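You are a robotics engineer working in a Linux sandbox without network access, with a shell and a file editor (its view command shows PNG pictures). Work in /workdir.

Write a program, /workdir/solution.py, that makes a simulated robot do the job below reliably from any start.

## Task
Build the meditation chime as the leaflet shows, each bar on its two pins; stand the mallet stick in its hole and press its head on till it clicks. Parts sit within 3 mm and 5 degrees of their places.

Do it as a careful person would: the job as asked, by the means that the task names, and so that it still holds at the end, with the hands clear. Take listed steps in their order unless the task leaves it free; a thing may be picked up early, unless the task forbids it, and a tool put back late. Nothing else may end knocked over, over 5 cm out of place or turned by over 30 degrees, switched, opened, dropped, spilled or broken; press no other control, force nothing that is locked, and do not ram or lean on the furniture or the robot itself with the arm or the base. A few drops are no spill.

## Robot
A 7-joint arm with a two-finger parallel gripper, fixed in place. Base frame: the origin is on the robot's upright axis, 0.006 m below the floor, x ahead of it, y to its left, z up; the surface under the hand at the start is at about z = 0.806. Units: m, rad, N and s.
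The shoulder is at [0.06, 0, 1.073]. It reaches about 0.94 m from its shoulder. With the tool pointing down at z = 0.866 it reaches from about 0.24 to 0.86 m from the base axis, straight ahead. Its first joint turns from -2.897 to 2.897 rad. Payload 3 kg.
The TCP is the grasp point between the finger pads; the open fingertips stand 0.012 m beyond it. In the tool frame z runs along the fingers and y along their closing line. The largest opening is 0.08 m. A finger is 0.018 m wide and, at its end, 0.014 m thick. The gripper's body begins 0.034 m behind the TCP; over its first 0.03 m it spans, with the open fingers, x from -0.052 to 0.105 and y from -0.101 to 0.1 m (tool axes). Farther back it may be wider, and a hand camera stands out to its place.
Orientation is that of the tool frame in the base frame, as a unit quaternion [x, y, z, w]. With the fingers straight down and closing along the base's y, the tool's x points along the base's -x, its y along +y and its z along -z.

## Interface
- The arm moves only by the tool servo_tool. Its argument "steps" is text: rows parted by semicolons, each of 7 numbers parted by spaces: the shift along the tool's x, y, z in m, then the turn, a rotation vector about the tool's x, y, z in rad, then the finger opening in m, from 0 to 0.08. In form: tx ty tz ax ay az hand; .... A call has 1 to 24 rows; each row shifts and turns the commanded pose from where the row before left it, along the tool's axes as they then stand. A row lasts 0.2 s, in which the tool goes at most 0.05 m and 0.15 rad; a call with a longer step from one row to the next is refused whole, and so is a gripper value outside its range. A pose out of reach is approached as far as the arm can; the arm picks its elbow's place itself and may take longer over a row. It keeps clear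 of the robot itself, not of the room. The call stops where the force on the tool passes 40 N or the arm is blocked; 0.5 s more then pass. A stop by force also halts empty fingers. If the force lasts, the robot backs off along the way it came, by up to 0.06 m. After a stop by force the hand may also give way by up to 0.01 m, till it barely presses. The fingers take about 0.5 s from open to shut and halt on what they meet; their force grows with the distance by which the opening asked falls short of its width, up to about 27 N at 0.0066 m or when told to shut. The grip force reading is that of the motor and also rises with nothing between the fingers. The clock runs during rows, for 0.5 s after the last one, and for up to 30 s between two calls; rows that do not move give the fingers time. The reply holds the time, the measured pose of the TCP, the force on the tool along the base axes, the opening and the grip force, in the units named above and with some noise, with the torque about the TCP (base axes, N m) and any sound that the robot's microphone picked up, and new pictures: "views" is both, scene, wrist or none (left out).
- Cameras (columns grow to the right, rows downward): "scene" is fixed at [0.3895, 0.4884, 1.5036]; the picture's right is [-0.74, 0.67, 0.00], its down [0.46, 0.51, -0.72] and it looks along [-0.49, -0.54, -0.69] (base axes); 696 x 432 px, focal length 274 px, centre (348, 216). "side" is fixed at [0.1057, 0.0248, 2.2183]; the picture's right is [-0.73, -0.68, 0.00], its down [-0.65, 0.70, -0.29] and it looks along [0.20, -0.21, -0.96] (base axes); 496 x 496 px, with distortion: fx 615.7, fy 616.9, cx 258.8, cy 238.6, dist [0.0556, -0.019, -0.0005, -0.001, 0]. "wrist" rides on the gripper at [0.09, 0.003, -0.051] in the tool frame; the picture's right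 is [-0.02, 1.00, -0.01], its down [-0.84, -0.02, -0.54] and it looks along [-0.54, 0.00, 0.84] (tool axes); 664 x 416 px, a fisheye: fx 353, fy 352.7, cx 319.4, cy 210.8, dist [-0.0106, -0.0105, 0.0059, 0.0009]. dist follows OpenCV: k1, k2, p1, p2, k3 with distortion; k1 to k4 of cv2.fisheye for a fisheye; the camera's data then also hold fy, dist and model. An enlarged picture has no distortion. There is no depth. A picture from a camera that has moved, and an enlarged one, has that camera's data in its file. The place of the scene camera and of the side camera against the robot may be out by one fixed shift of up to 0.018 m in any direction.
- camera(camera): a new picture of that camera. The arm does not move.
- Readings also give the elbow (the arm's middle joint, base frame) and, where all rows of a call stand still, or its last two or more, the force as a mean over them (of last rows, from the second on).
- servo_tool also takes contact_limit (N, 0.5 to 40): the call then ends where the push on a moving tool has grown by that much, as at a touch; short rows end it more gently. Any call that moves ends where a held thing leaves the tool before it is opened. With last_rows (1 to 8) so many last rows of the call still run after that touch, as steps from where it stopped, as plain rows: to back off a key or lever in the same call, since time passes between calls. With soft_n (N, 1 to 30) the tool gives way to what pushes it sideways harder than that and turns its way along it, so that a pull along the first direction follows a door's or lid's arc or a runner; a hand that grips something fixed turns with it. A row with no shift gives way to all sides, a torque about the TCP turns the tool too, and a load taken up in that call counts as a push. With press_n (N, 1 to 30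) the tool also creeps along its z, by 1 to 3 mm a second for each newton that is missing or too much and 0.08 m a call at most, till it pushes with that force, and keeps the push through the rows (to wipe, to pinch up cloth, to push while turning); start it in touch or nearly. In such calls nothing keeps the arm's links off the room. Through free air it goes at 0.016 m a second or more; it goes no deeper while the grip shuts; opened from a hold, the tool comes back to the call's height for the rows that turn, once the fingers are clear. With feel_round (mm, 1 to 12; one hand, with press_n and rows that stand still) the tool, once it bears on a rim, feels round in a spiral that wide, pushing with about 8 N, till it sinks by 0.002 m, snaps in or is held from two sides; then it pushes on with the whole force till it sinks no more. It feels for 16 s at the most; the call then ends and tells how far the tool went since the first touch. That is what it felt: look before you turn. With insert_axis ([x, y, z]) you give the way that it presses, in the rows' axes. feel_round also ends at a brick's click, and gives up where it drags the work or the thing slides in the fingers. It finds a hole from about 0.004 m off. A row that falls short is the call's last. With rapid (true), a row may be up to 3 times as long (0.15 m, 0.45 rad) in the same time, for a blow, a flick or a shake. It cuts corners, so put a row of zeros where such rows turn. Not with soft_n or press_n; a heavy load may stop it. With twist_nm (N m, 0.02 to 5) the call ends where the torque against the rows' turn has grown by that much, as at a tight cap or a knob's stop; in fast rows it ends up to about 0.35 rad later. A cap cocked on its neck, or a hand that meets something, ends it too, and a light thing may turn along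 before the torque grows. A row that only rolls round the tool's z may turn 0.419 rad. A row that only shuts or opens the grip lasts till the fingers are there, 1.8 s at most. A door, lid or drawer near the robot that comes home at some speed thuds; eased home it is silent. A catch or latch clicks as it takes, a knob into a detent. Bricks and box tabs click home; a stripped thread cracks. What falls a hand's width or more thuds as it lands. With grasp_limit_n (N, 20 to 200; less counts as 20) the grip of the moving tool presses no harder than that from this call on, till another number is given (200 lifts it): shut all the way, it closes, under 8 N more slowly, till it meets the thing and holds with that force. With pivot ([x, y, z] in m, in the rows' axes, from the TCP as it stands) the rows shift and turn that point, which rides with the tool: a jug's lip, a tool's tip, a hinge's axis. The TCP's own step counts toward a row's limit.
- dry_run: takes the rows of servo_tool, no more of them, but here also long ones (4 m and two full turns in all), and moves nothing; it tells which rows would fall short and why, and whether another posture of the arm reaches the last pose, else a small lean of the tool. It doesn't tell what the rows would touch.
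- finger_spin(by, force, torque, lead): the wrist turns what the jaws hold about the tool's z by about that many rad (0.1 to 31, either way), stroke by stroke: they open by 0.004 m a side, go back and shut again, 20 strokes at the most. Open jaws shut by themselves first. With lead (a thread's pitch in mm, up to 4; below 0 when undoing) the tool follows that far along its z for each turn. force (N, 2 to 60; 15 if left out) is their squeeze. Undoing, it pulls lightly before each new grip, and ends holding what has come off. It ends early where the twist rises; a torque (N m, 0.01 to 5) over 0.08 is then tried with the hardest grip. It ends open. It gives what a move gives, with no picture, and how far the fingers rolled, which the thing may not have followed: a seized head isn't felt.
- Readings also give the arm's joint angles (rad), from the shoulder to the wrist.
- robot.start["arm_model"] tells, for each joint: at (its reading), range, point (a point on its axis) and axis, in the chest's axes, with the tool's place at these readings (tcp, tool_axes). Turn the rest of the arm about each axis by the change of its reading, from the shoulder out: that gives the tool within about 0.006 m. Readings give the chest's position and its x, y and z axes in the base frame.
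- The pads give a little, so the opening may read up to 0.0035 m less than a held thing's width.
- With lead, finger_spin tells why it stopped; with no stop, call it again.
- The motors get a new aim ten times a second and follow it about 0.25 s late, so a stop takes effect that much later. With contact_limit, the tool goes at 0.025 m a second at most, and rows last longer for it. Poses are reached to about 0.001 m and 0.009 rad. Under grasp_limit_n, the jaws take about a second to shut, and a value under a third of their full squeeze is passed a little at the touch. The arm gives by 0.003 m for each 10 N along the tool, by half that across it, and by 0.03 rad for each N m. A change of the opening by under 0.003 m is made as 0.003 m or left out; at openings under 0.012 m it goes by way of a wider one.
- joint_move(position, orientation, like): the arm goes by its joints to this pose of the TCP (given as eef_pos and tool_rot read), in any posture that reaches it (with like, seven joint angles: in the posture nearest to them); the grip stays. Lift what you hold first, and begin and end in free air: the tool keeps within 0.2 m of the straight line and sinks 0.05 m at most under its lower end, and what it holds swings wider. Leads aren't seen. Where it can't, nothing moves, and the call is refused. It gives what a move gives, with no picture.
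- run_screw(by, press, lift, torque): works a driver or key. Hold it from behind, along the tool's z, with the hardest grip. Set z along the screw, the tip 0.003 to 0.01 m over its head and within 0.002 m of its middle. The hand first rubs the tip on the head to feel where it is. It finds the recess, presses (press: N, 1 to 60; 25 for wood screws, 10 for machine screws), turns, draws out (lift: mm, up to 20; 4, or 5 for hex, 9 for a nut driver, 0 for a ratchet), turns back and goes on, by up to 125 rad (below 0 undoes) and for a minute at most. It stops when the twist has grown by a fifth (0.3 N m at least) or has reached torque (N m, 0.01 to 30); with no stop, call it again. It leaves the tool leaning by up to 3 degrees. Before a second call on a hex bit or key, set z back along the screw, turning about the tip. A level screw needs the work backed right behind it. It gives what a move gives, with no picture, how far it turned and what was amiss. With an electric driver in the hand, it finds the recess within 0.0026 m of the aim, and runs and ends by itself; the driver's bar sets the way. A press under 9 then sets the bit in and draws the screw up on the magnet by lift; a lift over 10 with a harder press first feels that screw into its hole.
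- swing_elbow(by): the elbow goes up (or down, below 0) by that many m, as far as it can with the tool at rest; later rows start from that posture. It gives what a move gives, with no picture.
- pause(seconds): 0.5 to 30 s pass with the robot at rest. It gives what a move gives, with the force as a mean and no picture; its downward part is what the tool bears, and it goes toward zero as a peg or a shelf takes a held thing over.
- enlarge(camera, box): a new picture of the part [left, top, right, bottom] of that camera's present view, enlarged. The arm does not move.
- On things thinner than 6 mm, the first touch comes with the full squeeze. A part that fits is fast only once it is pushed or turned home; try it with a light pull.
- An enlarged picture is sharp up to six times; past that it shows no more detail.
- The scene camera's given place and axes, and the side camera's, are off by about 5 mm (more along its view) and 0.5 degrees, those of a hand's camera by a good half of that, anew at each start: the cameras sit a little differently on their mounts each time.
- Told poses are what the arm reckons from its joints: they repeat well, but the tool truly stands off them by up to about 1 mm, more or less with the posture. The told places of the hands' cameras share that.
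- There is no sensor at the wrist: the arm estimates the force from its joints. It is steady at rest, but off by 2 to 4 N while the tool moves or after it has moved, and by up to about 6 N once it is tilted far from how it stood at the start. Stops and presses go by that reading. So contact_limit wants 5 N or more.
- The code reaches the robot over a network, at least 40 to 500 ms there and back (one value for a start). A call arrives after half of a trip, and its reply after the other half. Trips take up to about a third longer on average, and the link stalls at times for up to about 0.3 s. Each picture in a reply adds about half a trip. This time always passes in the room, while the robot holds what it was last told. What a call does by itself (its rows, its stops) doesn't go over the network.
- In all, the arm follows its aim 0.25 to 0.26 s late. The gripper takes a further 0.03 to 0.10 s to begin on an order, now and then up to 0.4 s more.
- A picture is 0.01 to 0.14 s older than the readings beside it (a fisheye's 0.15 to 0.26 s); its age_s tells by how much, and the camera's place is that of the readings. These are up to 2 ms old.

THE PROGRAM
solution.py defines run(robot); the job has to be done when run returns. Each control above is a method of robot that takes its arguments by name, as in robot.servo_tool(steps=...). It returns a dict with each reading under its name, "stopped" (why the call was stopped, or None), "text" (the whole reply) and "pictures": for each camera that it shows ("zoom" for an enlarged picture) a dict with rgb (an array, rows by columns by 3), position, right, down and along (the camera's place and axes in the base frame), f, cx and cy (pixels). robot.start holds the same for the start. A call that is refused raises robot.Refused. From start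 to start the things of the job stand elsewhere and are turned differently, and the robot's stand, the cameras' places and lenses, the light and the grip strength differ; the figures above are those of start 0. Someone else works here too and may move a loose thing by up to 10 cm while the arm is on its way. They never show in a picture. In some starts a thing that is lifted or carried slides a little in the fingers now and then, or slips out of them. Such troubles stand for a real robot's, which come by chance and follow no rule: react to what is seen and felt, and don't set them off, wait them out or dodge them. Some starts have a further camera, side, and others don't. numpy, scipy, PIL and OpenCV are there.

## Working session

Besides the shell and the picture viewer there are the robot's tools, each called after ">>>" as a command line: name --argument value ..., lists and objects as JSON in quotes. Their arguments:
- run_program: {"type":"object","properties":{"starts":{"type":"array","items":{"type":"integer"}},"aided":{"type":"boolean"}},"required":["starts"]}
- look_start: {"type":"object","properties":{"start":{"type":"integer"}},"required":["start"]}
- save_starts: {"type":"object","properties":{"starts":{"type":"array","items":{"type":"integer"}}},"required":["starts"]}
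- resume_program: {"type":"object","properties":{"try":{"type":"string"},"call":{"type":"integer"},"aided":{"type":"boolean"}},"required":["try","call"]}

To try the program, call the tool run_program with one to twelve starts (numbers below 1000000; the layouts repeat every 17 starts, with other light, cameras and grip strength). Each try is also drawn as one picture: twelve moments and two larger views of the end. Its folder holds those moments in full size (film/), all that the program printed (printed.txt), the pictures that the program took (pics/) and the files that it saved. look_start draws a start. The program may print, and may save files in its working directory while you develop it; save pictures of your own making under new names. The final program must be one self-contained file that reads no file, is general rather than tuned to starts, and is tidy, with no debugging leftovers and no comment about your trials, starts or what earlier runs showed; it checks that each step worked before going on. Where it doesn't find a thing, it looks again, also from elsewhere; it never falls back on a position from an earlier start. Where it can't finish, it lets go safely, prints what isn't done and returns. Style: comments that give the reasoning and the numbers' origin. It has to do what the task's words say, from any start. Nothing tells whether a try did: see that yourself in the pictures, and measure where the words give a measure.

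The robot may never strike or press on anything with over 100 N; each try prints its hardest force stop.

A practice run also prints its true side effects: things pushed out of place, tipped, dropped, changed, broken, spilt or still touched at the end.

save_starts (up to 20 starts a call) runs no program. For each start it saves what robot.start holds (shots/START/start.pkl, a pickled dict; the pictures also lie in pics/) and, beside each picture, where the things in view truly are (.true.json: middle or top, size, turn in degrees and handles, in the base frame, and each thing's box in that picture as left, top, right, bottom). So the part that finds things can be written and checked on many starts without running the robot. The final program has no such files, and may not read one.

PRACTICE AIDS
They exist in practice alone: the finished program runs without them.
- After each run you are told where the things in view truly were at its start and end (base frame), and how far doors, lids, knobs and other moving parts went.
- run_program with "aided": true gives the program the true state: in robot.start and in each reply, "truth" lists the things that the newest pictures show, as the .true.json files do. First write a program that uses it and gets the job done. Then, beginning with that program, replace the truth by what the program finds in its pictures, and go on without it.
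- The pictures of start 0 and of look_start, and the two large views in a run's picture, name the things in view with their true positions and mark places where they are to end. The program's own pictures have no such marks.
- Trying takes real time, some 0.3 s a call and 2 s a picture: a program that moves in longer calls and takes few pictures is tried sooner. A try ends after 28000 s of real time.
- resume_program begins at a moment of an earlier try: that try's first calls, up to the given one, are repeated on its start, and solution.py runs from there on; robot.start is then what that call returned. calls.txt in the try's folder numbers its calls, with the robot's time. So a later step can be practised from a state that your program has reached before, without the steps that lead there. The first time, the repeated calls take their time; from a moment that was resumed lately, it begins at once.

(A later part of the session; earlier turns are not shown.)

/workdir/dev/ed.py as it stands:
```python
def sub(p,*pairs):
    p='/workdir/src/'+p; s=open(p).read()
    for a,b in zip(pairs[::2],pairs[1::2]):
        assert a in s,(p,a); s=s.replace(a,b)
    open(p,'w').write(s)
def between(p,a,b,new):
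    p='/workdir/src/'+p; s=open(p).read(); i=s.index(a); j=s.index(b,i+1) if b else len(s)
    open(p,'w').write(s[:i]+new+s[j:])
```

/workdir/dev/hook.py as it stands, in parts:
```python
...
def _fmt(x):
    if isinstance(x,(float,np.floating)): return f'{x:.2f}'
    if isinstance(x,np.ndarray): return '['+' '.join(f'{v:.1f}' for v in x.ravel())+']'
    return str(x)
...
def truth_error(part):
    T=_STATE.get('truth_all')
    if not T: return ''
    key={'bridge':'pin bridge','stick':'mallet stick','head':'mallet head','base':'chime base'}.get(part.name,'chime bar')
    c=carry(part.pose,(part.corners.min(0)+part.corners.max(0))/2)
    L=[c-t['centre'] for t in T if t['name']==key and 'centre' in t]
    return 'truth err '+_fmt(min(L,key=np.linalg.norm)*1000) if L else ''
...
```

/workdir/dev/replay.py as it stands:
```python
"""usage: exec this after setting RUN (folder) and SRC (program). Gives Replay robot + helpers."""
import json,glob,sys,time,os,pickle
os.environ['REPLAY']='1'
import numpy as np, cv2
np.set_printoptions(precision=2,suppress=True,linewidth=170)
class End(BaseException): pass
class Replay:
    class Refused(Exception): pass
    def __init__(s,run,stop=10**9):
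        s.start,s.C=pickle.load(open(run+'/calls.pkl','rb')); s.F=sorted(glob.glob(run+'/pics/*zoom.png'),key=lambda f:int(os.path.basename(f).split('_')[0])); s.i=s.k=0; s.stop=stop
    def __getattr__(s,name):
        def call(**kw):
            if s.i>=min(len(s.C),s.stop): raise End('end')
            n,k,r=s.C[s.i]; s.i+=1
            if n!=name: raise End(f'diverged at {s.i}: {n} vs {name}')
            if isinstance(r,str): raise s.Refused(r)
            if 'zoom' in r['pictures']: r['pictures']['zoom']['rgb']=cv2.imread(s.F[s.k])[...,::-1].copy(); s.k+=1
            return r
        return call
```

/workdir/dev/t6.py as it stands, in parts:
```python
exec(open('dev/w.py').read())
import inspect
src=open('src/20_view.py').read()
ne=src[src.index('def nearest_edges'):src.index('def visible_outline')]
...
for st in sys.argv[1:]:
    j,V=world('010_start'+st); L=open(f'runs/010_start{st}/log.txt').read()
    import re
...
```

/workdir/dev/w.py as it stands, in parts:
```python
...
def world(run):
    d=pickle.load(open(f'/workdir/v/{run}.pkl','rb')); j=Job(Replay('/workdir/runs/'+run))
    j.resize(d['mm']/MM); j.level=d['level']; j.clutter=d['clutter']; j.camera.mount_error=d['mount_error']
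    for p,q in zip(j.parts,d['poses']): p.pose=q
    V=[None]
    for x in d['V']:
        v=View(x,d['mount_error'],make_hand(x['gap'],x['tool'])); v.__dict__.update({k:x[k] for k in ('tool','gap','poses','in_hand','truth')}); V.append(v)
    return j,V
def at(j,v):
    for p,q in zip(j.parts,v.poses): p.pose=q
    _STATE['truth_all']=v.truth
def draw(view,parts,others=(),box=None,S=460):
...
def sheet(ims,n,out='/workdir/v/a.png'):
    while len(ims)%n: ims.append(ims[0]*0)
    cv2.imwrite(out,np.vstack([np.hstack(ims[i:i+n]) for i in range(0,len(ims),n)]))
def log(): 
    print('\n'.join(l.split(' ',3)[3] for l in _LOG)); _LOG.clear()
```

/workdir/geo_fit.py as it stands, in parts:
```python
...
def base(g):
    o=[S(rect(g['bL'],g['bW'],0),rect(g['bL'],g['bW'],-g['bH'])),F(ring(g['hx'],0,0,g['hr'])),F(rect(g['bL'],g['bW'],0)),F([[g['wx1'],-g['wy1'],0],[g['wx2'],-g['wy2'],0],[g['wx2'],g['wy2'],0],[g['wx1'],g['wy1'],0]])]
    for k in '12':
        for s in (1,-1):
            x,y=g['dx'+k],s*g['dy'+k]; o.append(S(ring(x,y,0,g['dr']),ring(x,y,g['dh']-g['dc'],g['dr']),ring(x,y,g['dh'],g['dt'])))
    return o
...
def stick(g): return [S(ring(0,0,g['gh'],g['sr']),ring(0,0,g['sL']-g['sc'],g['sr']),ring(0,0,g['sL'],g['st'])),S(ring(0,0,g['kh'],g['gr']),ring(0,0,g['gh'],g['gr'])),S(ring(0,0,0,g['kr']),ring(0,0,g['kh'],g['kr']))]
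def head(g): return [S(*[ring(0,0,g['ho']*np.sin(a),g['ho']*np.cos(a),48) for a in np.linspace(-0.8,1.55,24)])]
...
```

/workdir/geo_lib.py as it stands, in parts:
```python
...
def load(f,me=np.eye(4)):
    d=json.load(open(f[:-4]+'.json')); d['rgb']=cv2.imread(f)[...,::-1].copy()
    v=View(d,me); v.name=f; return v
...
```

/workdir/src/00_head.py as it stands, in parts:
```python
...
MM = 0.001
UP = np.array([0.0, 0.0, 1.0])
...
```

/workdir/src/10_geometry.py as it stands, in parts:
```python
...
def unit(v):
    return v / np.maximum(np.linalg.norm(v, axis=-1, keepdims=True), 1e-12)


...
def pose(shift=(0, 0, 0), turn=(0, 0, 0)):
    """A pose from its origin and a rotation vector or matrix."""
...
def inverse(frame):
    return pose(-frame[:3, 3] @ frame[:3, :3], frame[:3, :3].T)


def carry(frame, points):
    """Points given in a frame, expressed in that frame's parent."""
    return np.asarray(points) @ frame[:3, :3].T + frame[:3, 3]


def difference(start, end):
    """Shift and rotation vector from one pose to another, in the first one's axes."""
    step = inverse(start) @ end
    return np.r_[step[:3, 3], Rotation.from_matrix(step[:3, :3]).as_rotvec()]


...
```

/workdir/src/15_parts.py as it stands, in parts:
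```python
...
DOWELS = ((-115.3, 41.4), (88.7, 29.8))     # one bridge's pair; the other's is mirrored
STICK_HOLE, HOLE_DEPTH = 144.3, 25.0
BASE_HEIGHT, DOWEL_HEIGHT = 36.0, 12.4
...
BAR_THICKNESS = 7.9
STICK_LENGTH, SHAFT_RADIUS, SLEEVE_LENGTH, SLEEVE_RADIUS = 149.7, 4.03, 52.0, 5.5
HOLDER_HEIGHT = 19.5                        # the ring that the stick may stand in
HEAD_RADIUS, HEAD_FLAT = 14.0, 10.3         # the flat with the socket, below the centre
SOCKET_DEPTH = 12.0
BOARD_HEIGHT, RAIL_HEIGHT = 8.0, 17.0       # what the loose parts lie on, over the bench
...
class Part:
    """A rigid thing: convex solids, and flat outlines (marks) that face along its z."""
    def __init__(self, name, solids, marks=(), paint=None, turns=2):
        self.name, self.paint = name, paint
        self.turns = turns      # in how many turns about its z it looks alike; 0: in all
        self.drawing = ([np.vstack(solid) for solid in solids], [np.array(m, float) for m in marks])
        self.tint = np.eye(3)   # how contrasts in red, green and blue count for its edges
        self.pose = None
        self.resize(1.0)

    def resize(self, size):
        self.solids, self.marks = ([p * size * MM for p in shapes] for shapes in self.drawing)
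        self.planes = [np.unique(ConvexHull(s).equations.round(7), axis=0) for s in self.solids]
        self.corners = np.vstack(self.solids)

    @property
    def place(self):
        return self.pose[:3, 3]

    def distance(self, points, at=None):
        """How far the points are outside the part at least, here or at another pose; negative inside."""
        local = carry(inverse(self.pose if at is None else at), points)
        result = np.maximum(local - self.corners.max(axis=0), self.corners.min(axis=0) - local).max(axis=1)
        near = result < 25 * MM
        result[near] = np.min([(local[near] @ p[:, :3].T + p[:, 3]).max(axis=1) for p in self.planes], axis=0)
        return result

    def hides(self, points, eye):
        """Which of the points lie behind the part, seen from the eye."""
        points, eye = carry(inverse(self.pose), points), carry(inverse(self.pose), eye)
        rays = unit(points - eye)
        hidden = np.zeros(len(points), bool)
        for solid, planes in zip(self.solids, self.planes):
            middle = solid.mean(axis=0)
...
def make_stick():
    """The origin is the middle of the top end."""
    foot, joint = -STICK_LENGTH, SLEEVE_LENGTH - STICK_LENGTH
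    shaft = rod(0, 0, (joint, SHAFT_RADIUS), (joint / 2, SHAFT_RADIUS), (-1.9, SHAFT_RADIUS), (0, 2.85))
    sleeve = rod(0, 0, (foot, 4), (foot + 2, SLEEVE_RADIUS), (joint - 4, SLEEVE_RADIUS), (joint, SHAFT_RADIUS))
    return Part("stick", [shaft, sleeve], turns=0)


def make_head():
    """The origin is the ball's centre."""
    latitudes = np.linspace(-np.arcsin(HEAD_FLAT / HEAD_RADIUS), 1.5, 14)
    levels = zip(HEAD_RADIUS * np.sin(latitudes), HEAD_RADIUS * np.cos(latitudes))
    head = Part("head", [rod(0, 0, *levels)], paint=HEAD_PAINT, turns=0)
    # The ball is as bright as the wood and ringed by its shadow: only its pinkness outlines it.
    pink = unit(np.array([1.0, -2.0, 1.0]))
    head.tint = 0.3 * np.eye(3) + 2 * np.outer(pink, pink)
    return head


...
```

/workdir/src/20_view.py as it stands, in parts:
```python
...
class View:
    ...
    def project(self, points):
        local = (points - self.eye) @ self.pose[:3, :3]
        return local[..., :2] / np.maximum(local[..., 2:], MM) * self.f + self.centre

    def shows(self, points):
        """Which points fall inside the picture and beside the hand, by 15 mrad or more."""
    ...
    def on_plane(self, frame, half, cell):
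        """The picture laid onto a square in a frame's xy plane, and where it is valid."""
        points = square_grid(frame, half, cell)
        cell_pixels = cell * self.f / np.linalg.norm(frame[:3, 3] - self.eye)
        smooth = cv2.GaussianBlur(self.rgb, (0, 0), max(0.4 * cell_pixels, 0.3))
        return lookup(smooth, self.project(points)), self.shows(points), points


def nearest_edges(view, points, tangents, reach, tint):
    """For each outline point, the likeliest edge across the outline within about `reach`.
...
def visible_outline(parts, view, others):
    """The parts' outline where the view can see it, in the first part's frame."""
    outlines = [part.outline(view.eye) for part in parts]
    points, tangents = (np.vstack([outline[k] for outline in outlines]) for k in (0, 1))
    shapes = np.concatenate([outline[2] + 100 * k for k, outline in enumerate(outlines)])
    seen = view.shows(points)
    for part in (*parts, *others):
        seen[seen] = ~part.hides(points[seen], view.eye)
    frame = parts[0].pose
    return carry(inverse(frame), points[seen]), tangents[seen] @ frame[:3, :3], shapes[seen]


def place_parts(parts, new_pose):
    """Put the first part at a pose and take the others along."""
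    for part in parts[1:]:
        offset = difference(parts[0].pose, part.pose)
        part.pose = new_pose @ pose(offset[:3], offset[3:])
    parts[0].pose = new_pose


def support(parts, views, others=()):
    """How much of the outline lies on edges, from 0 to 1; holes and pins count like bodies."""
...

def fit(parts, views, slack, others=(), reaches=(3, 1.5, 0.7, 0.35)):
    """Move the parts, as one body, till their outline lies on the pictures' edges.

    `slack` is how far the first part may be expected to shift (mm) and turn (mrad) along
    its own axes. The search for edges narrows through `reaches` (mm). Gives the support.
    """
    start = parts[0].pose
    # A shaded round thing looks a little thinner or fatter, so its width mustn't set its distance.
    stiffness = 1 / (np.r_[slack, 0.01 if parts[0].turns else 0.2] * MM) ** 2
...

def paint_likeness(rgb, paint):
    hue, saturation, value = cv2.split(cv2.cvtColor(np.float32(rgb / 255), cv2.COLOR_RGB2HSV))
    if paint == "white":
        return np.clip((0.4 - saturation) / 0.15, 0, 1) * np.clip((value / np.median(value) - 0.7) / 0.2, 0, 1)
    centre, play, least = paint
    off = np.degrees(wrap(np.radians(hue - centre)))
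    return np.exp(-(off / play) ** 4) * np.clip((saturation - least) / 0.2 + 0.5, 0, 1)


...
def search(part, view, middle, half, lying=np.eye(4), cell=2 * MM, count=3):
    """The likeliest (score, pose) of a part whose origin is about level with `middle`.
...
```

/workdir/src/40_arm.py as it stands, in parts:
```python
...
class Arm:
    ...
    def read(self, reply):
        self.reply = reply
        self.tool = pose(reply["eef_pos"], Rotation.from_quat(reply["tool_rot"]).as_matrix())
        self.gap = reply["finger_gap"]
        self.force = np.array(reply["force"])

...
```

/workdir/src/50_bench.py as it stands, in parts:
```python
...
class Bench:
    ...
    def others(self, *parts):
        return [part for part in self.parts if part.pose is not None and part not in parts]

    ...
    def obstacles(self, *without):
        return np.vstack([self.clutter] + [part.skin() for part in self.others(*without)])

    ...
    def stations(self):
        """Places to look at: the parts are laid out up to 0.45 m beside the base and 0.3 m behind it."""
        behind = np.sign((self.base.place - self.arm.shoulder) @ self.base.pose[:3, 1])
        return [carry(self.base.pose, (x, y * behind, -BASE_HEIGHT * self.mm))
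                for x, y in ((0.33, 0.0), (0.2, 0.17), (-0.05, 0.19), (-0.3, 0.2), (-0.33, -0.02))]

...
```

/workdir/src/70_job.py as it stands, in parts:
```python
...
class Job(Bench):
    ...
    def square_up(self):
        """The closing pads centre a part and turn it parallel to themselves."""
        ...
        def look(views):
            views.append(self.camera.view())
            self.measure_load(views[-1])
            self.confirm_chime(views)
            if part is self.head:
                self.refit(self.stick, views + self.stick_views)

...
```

```bash
cd /workdir && cp -r src dev/src_v1 && python3 - <<'EOF'
exec(open('dev/ed.py').read())
sub('15_parts.py','144.3, 25.0','144.3, 24.3','SOCKET_DEPTH = 12.0','SOCKET_DEPTH = 13.0',
'''        self.corners = np.vstack(self.solids)

    @property
    def place(self):
        return self.pose[:3, 3]
''','''        self.corners = np.vstack(self.solids)
        body = self.solids[0] if self.turns else self.corners
        self.centre = (body.min(axis=0) + body.max(axis=0)) / 2

    @property
    def place(self):
        return self.pose[:3, 3]

    @property
    def middle(self):
        return carry(self.pose, self.centre)

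    @property
    def bottom(self):
        return carry(self.pose, self.corners)[:, 2].min()

    def turned(self, turn):
        """Its pose after a turn about its middle."""
        return self.pose @ pose(self.centre, turn) @ pose(-self.centre)
''',
'''        self.pose = None
        self.resize(1.0)''','''        self.core = (1, 1, 1)   # takes a point of a round part's skin to its axis or centre
        self.pose = None
        self.resize(1.0)''',
'''    return Part("stick", [shaft, sleeve], turns=0)
''','''    stick = Part("stick", [shaft, sleeve], turns=0)
    stick.core = (0, 0, 1)
    return stick
''',
'''    # The ball is as bright''','''    head.core = (0, 0, 0)
    # The ball is as bright''')
between('20_view.py','def fit(','def paint_likeness','''def draw_to_edges(parts, views, slack, others, reaches):
    """Move the parts, as one body, onto the edges found within ever smaller reaches (mm)."""
    start = parts[0].pose
    # The seventh unknown is how much thinner or fatter its shading makes a round thing look.
    stiffness = 1 / (np.r_[slack, 0.01 if parts[0].turns else 0.2] * MM) ** 2
    for reach in np.array(reaches) * MM:
        outlines = [(view, *visible_outline(parts, view, others)[:2]) for view in views]
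        frame = parts[0].pose
        for _ in range(4):
            matrix, vector = np.diag(stiffness), stiffness * np.r_[difference(frame, start), 0]
            for view, points, tangents in outlines:
                if len(points) < 10:
                    continue
                across, offset, weight, pixel = nearest_edges(
                    view, carry(frame, points), tangents @ frame[:3, :3].T, reach, parts[0].tint)
                # For the same reason a round thing's width mustn't set its distance.
                sight = unit(points * parts[0].core - carry(inverse(frame), view.eye))
                across = np.cross(np.cross(sight, across @ frame[:3, :3]), sight)
                slopes = np.column_stack([across, np.cross(points, across), np.ones(len(points))])
                # Neighbouring points err together: a view counts as 60 free measurements.
                weight = weight * min(1, 60 / len(points)) / ((reach / 3) ** 2 + (pixel / 3) ** 2)
                matrix += slopes.T @ (slopes * weight[:, None])
                vector += slopes.T @ (weight * offset)
            change = np.linalg.solve(matrix, vector)
            frame = frame @ pose(change[:3], change[3:6])
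        place_parts(parts, frame)


def fit(parts, views, slack, others=(), reach=3, starts=()):
    """Fit the parts to the views, from their pose and then from the other starts; gives the support.

    `slack` is how far the first part may be expected to shift (mm) and turn (mrad) along its
    own axes, `reach` how far its outline may be off (mm). A wide reach can catch an edge of
    the background, so a narrow one is tried first.
    """
    wide = [step for step in (8, 5, 3, 1.5, 0.7, 0.35) if step <= reach]
    best, best_pose = 0.0, parts[0].pose
    trials = [(best_pose, wide[-2:], 0.97)] + [(start, wide, 0.9) for start in (best_pose, *starts)]
    for start, reaches, enough in trials:
        place_parts(parts, start)
        draw_to_edges(parts, views, slack, others, reaches)
        seen = support(parts, views, others)
        if seen > best + 0.01:
            best, best_pose = seen, parts[0].pose
        if best > enough:
            break
    place_parts(parts, best_pose)
    return best


''')
EOF
cat > dev/t5.py <<'EOF'
exec(open('dev/w.py').read())
import re
for st in (1,2,3,5,6,9,12):
    j,V=world(f'010_start{st}'); L=open(f'runs/010_start{st}/log.txt').read()
    n=int(re.search(r' p(\d+) t\d+ ===== stick',L)[1])+1; s=j.stick
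    at(j,V[n]); s.pose=pose(s.middle)@pose(-s.centre); out=[truth_error(s)[10:]]
    out.append(_fmt(fit([s],V[n:n+2],(5,5,3,2,2,1),j.others(s)))+truth_error(s)[10:])
    ih=inverse(V[n+2].tool)@V[n+2].poses[-2]; ih=ih@inverse(V[n+1].poses[-2])@V[n+1].poses[-2]
    st0,C=pickle.load(open(f'runs/010_start{st}/calls.pkl','rb')); c=int(re.findall(r'c(\d+) p\d+ t\d+ gripped',L[L.index('== stick'):])[0]); j.arm.read(C[c-1][2])
    j.held=s; j.in_hand=inverse(j.arm.tool)@s.pose; j.square_up(); ih=j.in_hand; out.append('prior'+_fmt(ih[:3,3]*1e3)+_fmt(carry(ih,2*s.centre)*1e3))
    for k in (2,3):
        at(j,V[n+k]); s.pose=V[n+k].tool@ih
        sc=fit([s],[V[n+k]],(0.3,0.3,3,30,30,1),j.others(s)); ih=inverse(V[n+k].tool)@s.pose
        out.append(_fmt(sc)+_fmt(carry(ih,2*s.centre)*1e3)+'T'+truth_error(s)[10:])
    print(st,*out); del V
EOF
python3 dev/t5.py
```

```text
1 [0.3 0.3 2.2] 0.77[0.7 1.2 -0.3] prior[-9.6 0.0 -4.6][1.6 -0.0 152.9] 0.80[4.3 0.6 149.2]T[-0.2 0.2 3.1] 0.80[4.9 -0.1 147.4]T[-0.9 0.3 5.2]
2 [-0.5 -0.4 1.9] 0.87[-0.2 0.2 0.0] prior[-0.7 0.0 -14.2][-0.5 -0.0 133.9] 0.83[-2.1 -0.0 133.7]T[0.2 2.0 -0.4] 0.88[0.8 0.1 132.0]T[0.4 0.5 1.7]
3 [-0.4 -0.8 1.4] 0.85[4.2 3.4 -5.5] prior[-14.7 0.0 2.9][-2.4 -0.0 147.8] 0.94[2.3 0.4 143.3]T[2.6 2.9 -1.8] 0.92[2.5 0.4 143.8]T[2.6 3.1 -1.9]
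5 [-1.2 -3.1 1.7] 0.85[0.1 -0.5 1.7] prior[0.2 0.0 -13.8][0.2 -0.0 137.0] 0.95[-0.0 -0.8 137.3]T[0.3 0.1 1.1] 0.93[0.0 -0.5 136.9]T[0.1 -0.6 1.3]
6 [-0.5 1.9 0.9] 0.80[0.7 1.1 0.5] prior[0.6 0.0 -18.2][21.6 0.0 126.6] 0.91[23.4 -0.3 125.6]T[0.4 1.0 1.7] 0.90[23.1 -0.4 125.8]T[-0.0 0.6 1.7]
9 [1.4 -0.3 -0.1] 0.78[0.0 0.3 -0.1] prior[-0.2 0.0 -13.6][0.2 0.0 130.9] 0.92[0.5 0.5 130.9]T[-0.7 0.7 0.9] 0.93[1.2 0.8 128.2]T[-0.9 0.8 3.1]
12 [0.4 0.0 -1.4] 0.92[0.0 0.3 -2.3] prior[-0.2 0.0 -13.7][-0.3 0.0 130.7] 0.94[0.1 0.3 130.3]T[0.2 0.0 -1.4] 0.93[0.2 0.2 130.2]T[-0.4 0.6 -1.3]
```

```bash
cd /workdir && cat > dev/t7.py <<'EOF'
exec(open('dev/w.py').read())
import re
ims=[]
def show(j,v,s):
    P=v.project(carry(s.pose,s.corners)); c=(P.min(0)+P.max(0))/2; w=int(np.ptp(P,axis=0).max()+30); x,y=np.int32(np.clip(c-w/2,0,664-w))
    ims.append(draw(v,[s],j.others(s),(x,y,w),640)[:,190:450])
for st in (3,1,2):
    j,V=world(f'010_start{st}'); L=open(f'runs/010_start{st}/log.txt').read()
    n=int(re.search(r' p(\d+) t\d+ ===== stick',L)[1])+1; s=j.stick
    t=[t for t in V[n].truth if 'stick' in t['name']][0]; print(st,j.mm*1e3*149.7,t)
    if st!=2:
        at(j,V[n]); s.pose=pose(s.middle)@pose(-s.centre); show(j,V[n],s); show(j,V[n+1],s)
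    else:
        for k in (2,3): at(j,V[n+k]); s.pose=V[n+k].tool@pose((-.0007,0,-.0142),(0,np.pi,0)); show(j,V[n+k],s)
sheet(ims,6)
EOF
python3 dev/t7.py
```

```text
3 145.4039381883669 {'name': 'mallet stick', 'centre': [0.581, 0.477, 0.872], 'size': [0.011, 0.011, 0.145], 'yaw': 121.0, 'tilt': 0, 'foot_top_z': [0.799, 0.944]}
1 157.8695086371343 {'name': 'mallet stick', 'centre': [0.663, 0.461, 0.89], 'size': [0.012, 0.012, 0.157], 'yaw': -82.0, 'tilt': 0, 'foot_top_z': [0.811, 0.969]}
2 148.15683159478684 {'name': 'mallet stick', 'centre': [0.522, 0.566, 0.89], 'size': [0.011, 0.011, 0.148], 'yaw': -68.0, 'tilt': 0, 'foot_top_z': [0.816, 0.965]}
```

View /workdir/v/a.png

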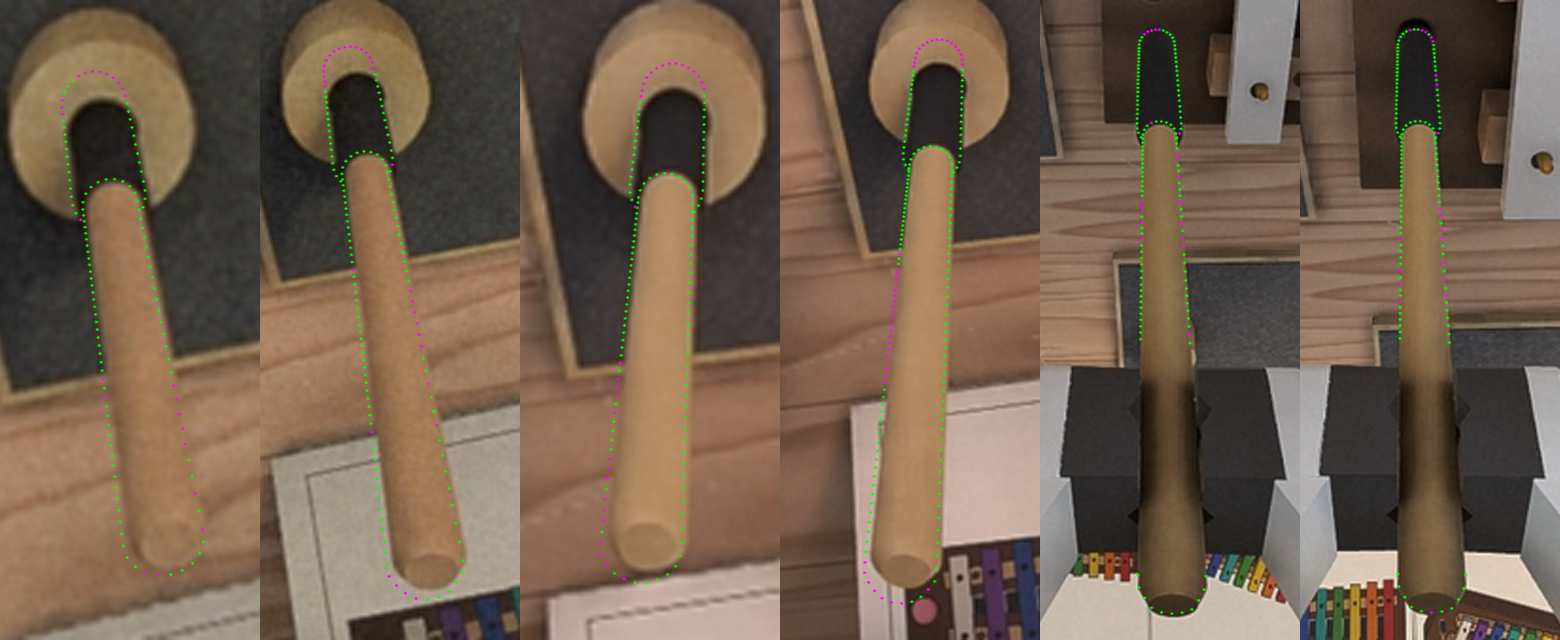

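```bash
cd /workdir && python3 - <<'EOF'
exec(open('dev/ed.py').read())
sub('15_parts.py','''        self.pose = None
        self.resize(1.0)''','''        self.hem = -np.inf      # the outline below this height isn't used
        self.pose = None
        self.resize(1.0)''','''    stick.core = (0, 0, 1)
''','''    stick.core = (0, 0, 1)
    stick.hem = (25 - STICK_LENGTH) * MM    # the foot is in its holder, or black on the dark base
''')
sub('20_view.py','''    seen = view.shows(points)
    for part in (*parts, *others):
        seen[seen] = ~part.hides(points[seen], view.eye)
    frame = parts[0].pose
    return carry(inverse(frame), points[seen]), tangents[seen] @ frame[:3, :3], shapes[seen]''','''    local = carry(inverse(parts[0].pose), points)
    seen = view.shows(points) & (local[:, 2] > parts[0].hem)
    for part in (*parts, *others):
        seen[seen] = ~part.hides(points[seen], view.eye)
    return local[seen], tangents[seen] @ parts[0].pose[:3, :3], shapes[seen]''','if seen > best + 0.01:','if seen > best + 0.025:')
sub('15_parts.py','(25 - STICK_LENGTH)','(30 - STICK_LENGTH)')
EOF
python3 dev/t5.py
```

```text
1 [0.3 0.3 2.2] 0.87[-0.2 0.6 2.4] prior[-9.2 0.0 -7.4][2.7 -0.0 150.0] 0.74[2.5 0.7 149.5]T[0.2 0.4 2.9] 0.80[0.8 0.0 151.0]T[0.7 0.9 2.0]
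2 [-0.5 -0.4 1.9] 0.92[-0.2 0.7 -0.1] prior[-0.8 0.0 -14.1][-1.3 0.0 134.1] 0.90[-2.1 0.0 133.8]T[0.2 2.1 -0.5] 0.93[-4.5 0.3 136.2]T[0.4 3.0 -2.5]
3 [-0.4 -0.8 1.4] 0.92[0.4 0.4 -0.8] prior[-10.2 0.0 -2.2][2.0 -0.0 142.7] 0.93[0.3 0.5 141.6]T[1.5 1.8 0.3] 0.93[1.1 0.4 141.8]T[1.2 1.6 0.3]
5 [-1.2 -3.1 1.7] 0.82[0.8 -0.2 1.3] prior[-0.3 0.0 -13.4][-0.9 -0.0 137.4] 0.99[-3.0 -1.1 137.6]T[1.5 1.2 0.8] 0.98[-2.7 -0.7 137.3]T[1.2 0.4 1.0]
6 [-0.5 1.9 0.9] 0.95[0.6 1.0 0.6] prior[0.7 0.0 -18.4][21.7 0.0 126.5] 0.94[20.2 -0.2 126.2]T[1.5 1.9 1.7] 0.92[19.9 -0.3 126.4]T[1.2 1.6 1.7]
9 [1.4 -0.3 -0.1] 0.81[0.5 0.3 -0.2] prior[-0.4 0.0 -13.4][-0.6 0.0 131.1] 0.94[-2.6 0.5 131.1]T[0.9 0.6 0.7] 0.94[-2.5 0.8 130.6]T[0.9 0.7 0.8]
12 [0.4 0.0 -1.4] 0.97[0.3 0.8 -2.5] prior[-0.4 0.0 -13.4][-1.4 0.0 130.9] 0.98[-2.4 0.4 130.5]T[0.9 1.2 -1.5] 0.97[-2.3 0.2 130.5]T[0.3 1.7 -1.6]
```

```bash
cd /workdir && cat > dev/t5.py <<'EOF'
exec(open('dev/w.py').read())
import re
R=collections.defaultdict(list)
for st in (2,5,6,9,12):
    j,V=world(f'010_start{st}'); L=open(f'runs/010_start{st}/log.txt').read()
    n=int(re.search(r' p(\d+) t\d+ ===== stick',L)[1])+1
    st0,C=pickle.load(open(f'runs/010_start{st}/calls.pkl','rb')); c=int(re.findall(r'c(\d+) p\d+ t\d+ gripped',L[L.index('== stick'):])[0]); j.arm.read(C[c-1][2])
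    for SLEEVE_LENGTH in (52,53,54):
      s=j.stick=j.parts[-2]=make_stick(); s.resize(j.mm/MM)
      at(j,V[n]); s.pose=pose(s.middle)@pose(-s.centre); fit([s],V[n:n+2],(5,5,3,2,2,1),j.others(s))
      j.held=s; j.in_hand=inverse(j.arm.tool)@s.pose; j.square_up(); R[SLEEVE_LENGTH,'prior'].append(_fmt(j.in_hand[[0,2],3]*1e3))
      for s.hem in (s.hem,-1):
        ih=j.in_hand; o=[]
        for k in (2,3):
            at(j,V[n+k]); s.pose=V[n+k].tool@ih
            sc=fit([s],[V[n+k]],(0.3,0.3,3,30,30,1),j.others(s)); ih=inverse(V[n+k].tool)@s.pose; o.append(carry(ih,2*s.centre)[0]*1e3)
        R[SLEEVE_LENGTH,s.hem<-.5].append(_fmt(np.array(o)))
    del V
for k in R: print(k,*R[k])
EOF
python3 dev/t5.py
```

```text
(52, 'prior') [-0.8 -14.1] [-0.3 -13.4] [0.7 -18.4] [-0.4 -13.4] [-0.4 -13.4]
(52, False) [-2.1 -4.5] [-3.0 -2.7] [20.2 19.9] [-2.6 -2.5] [-2.4 -2.3]
(52, True) [-2.1 -1.6] [-0.3 -0.2] [23.4 23.2] [0.3 1.2] [-0.0 0.1]
(53, 'prior') [-0.5 -14.3] [0.1 -13.8] [1.4 -18.9] [-0.2 -13.7] [-0.2 -13.6]
(53, False) [-1.2 -1.1] [-2.0 -1.7] [21.2 20.8] [-1.4 -1.3] [-1.5 -1.2]
(53, True) [-0.5 0.2] [-0.5 -0.4] [23.3 22.3] [0.2 0.0] [-0.2 -0.2]
(54, 'prior') [-0.2 -14.6] [0.4 -14.0] [2.0 -19.5] [0.1 -13.9] [0.2 -13.9]
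(54, False) [-0.1 -0.1] [-1.0 -0.7] [22.2 21.8] [-0.3 -0.2] [-0.5 -0.2]
(54, True) [0.4 4.8] [-0.2 -0.1] [23.4 22.9] [0.4 0.4] [0.0 0.2]
```

```bash
cd /workdir && python3 - <<'EOF'
exec(open('dev/ed.py').read())
sub('15_parts.py','149.7, 4.03, 52.0, 5.5','149.7, 4.03, 54.3, 5.5','(joint - 4, SLEEVE_RADIUS)','(joint - 5, SLEEVE_RADIUS)')
s=open('src/20_view.py').read().rstrip('\n')
open('src/20_view.py','w').write(s+'''


def board_points(view, middle, half, parts):
    """Points on the felt boards, level with `middle`, that the parts lie on, and on their rails."""
    cell = 2 * MM
    rgb, valid, places = view.on_plane(pose(middle), half, cell)
    for part in parts:
        valid[valid] = ~part.hides(places[valid], view.eye)
    # Grey felt has about a quarter of the bench's warmth, wood in shadow over a half.
    warmth = rgb @ (2.0, 0, -1)
    dark = warmth < 0.42 * np.percentile(warmth[valid], 80)
    felt = cv2.morphologyEx(np.uint8(valid & dark), cv2.MORPH_OPEN, np.ones((3, 3)))
    boards = np.zeros_like(felt)
    loads = [(part.middle - places[0, 0])[:2] / cell for part in parts]
    for contour in cv2.findContours(felt, cv2.RETR_EXTERNAL, cv2.CHAIN_APPROX_SIMPLE)[0]:
        hull = cv2.convexHull(contour)
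        if any(cv2.pointPolygonTest(hull, tuple(load), False) > 0 for load in loads):
            cv2.fillConvexPoly(boards, hull, 1)
    rails = cv2.erode(boards, np.ones((7, 7))) & cv2.erode(np.uint8(valid & ~dark), np.ones((3, 3))) > 0
    rails = places[rails] + (view.eye - places[rails]) * (RAIL_HEIGHT - BOARD_HEIGHT) * MM / (view.eye - middle)[2]
    # A wooden rim, one cell wide, runs round the felt.
    return np.vstack([places[cv2.dilate(boards, np.ones((3, 3))) > 0], rails])


''')
EOF
cat > dev/t5.py <<'EOF'
exec(open('dev/w.py').read())
ims=[]
for st in (0,1,2,3,5,6,9,12):
    j,V=world(f'010_start{st}'); at(j,V[23]); t=time.time()
    P=np.vstack([board_points(V[8+3*k],s+UP*0.008,0.28,j.others()) for k,s in enumerate(j.stations())]); print(len(P),time.time()-t)
    P=carry(inverse(j.base.pose),np.vstack([P,j.obstacles()])); im=np.zeros((150,360),'f4'); i=np.int32(105-P[:,1]/0.003); k=np.int32(P[:,0]/0.003+180); ok=(i>=0)&(i<150)&(k>=0)&(k<360)
    np.maximum.at(im,(i[ok],k[ok]),P[ok,2]+0.036); ims.append(cv2.resize(cv2.applyColorMap(np.uint8(np.clip(im/0.04,0,1)*255),cv2.COLORMAP_TURBO),None,fx=2,fy=2,interpolation=0)); del V
sheet(ims,2)
EOF
python3 dev/t5.py
```

```text
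24581 0.5663352012634277
37927 0.6337192058563232
40862 0.6239163875579834
26987 0.6447231769561768
34166 0.6508889198303223
54227 0.6321299076080322
35232 0.6370210647583008
31881 0.6085011959075928
```

View /workdir/v/a.png

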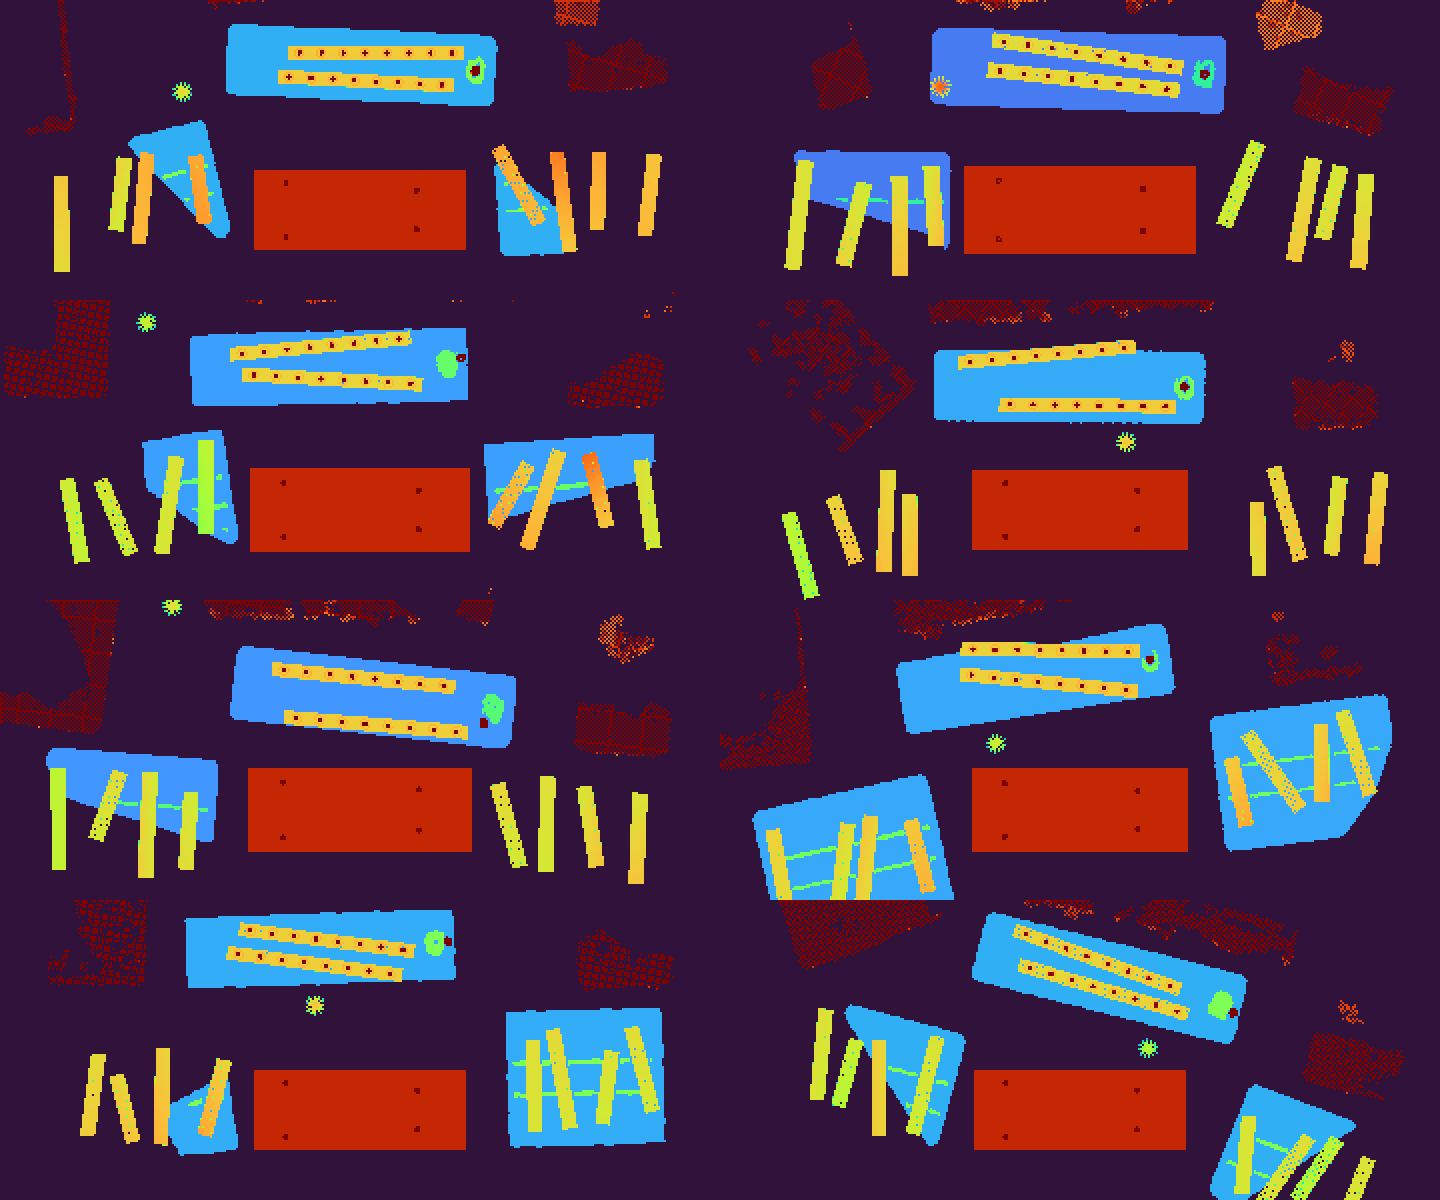

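```bash
cd /workdir && python3 - <<'EOF'
exec(open('dev/ed.py').read())
between('20_view.py','def board_points',None,'''def board_points(view, middle, half, base, loads):
    """Points on the felt boards, level with `middle`, that the loads lie on, and on their rails."""
    def grown(mask, cells):
        change = cv2.dilate if cells > 0 else cv2.erode
        return change(np.uint8(mask), np.ones((2 * abs(cells) + 1,) * 2)) > 0

    rgb, valid, places = view.on_plane(pose(middle), half, 2 * MM)
    behind = [part.hides(places.reshape(-1, 3), view.eye).reshape(valid.shape) for part in (base, *loads)]
    covered, bare = np.any(behind, axis=0) & ~behind[0], valid & ~np.any(behind, axis=0)
    # Grey felt has about a quarter of the bench's warmth, wood in shadow over a half.
    warmth = rgb @ (2.0, 0, -1)
    dark = warmth < 0.42 * np.percentile(warmth[valid], 80)
    felt = grown(grown(bare & dark, -2), 2)
    # The loads join up the patches of felt that they and the rails divide.
    patches = cv2.connectedComponents(np.uint8(felt | grown(covered, 2)))[1]
    boards = np.zeros(valid.shape, np.uint8)
    for patch in np.intersect1d(patches[covered], patches[felt]):
        cv2.fillConvexPoly(boards, cv2.convexHull(cv2.findNonZero(np.uint8(felt & (patches == patch)))), 1)
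    rails = places[grown(boards, -3) & grown(bare & ~dark, -1)]
    rails += (view.eye - rails) * (RAIL_HEIGHT - BOARD_HEIGHT) * MM / (view.eye - middle)[2]
    # A wooden rim, one cell wide, runs round the felt.
    return np.vstack([places[grown(boards, 1)], rails])


''')
EOF
sed -i 's/0.28,j.others())/0.28,j.base,j.others(j.base,j.stick,j.head))/; s/fx=2,fy=2/fx=1.3,fy=1.3/; s/sheet(ims,2)/sheet(ims,3)/' dev/t5.py; python3 dev/t5.py | tail -1
```

```text
75299 0.6190648078918457
```

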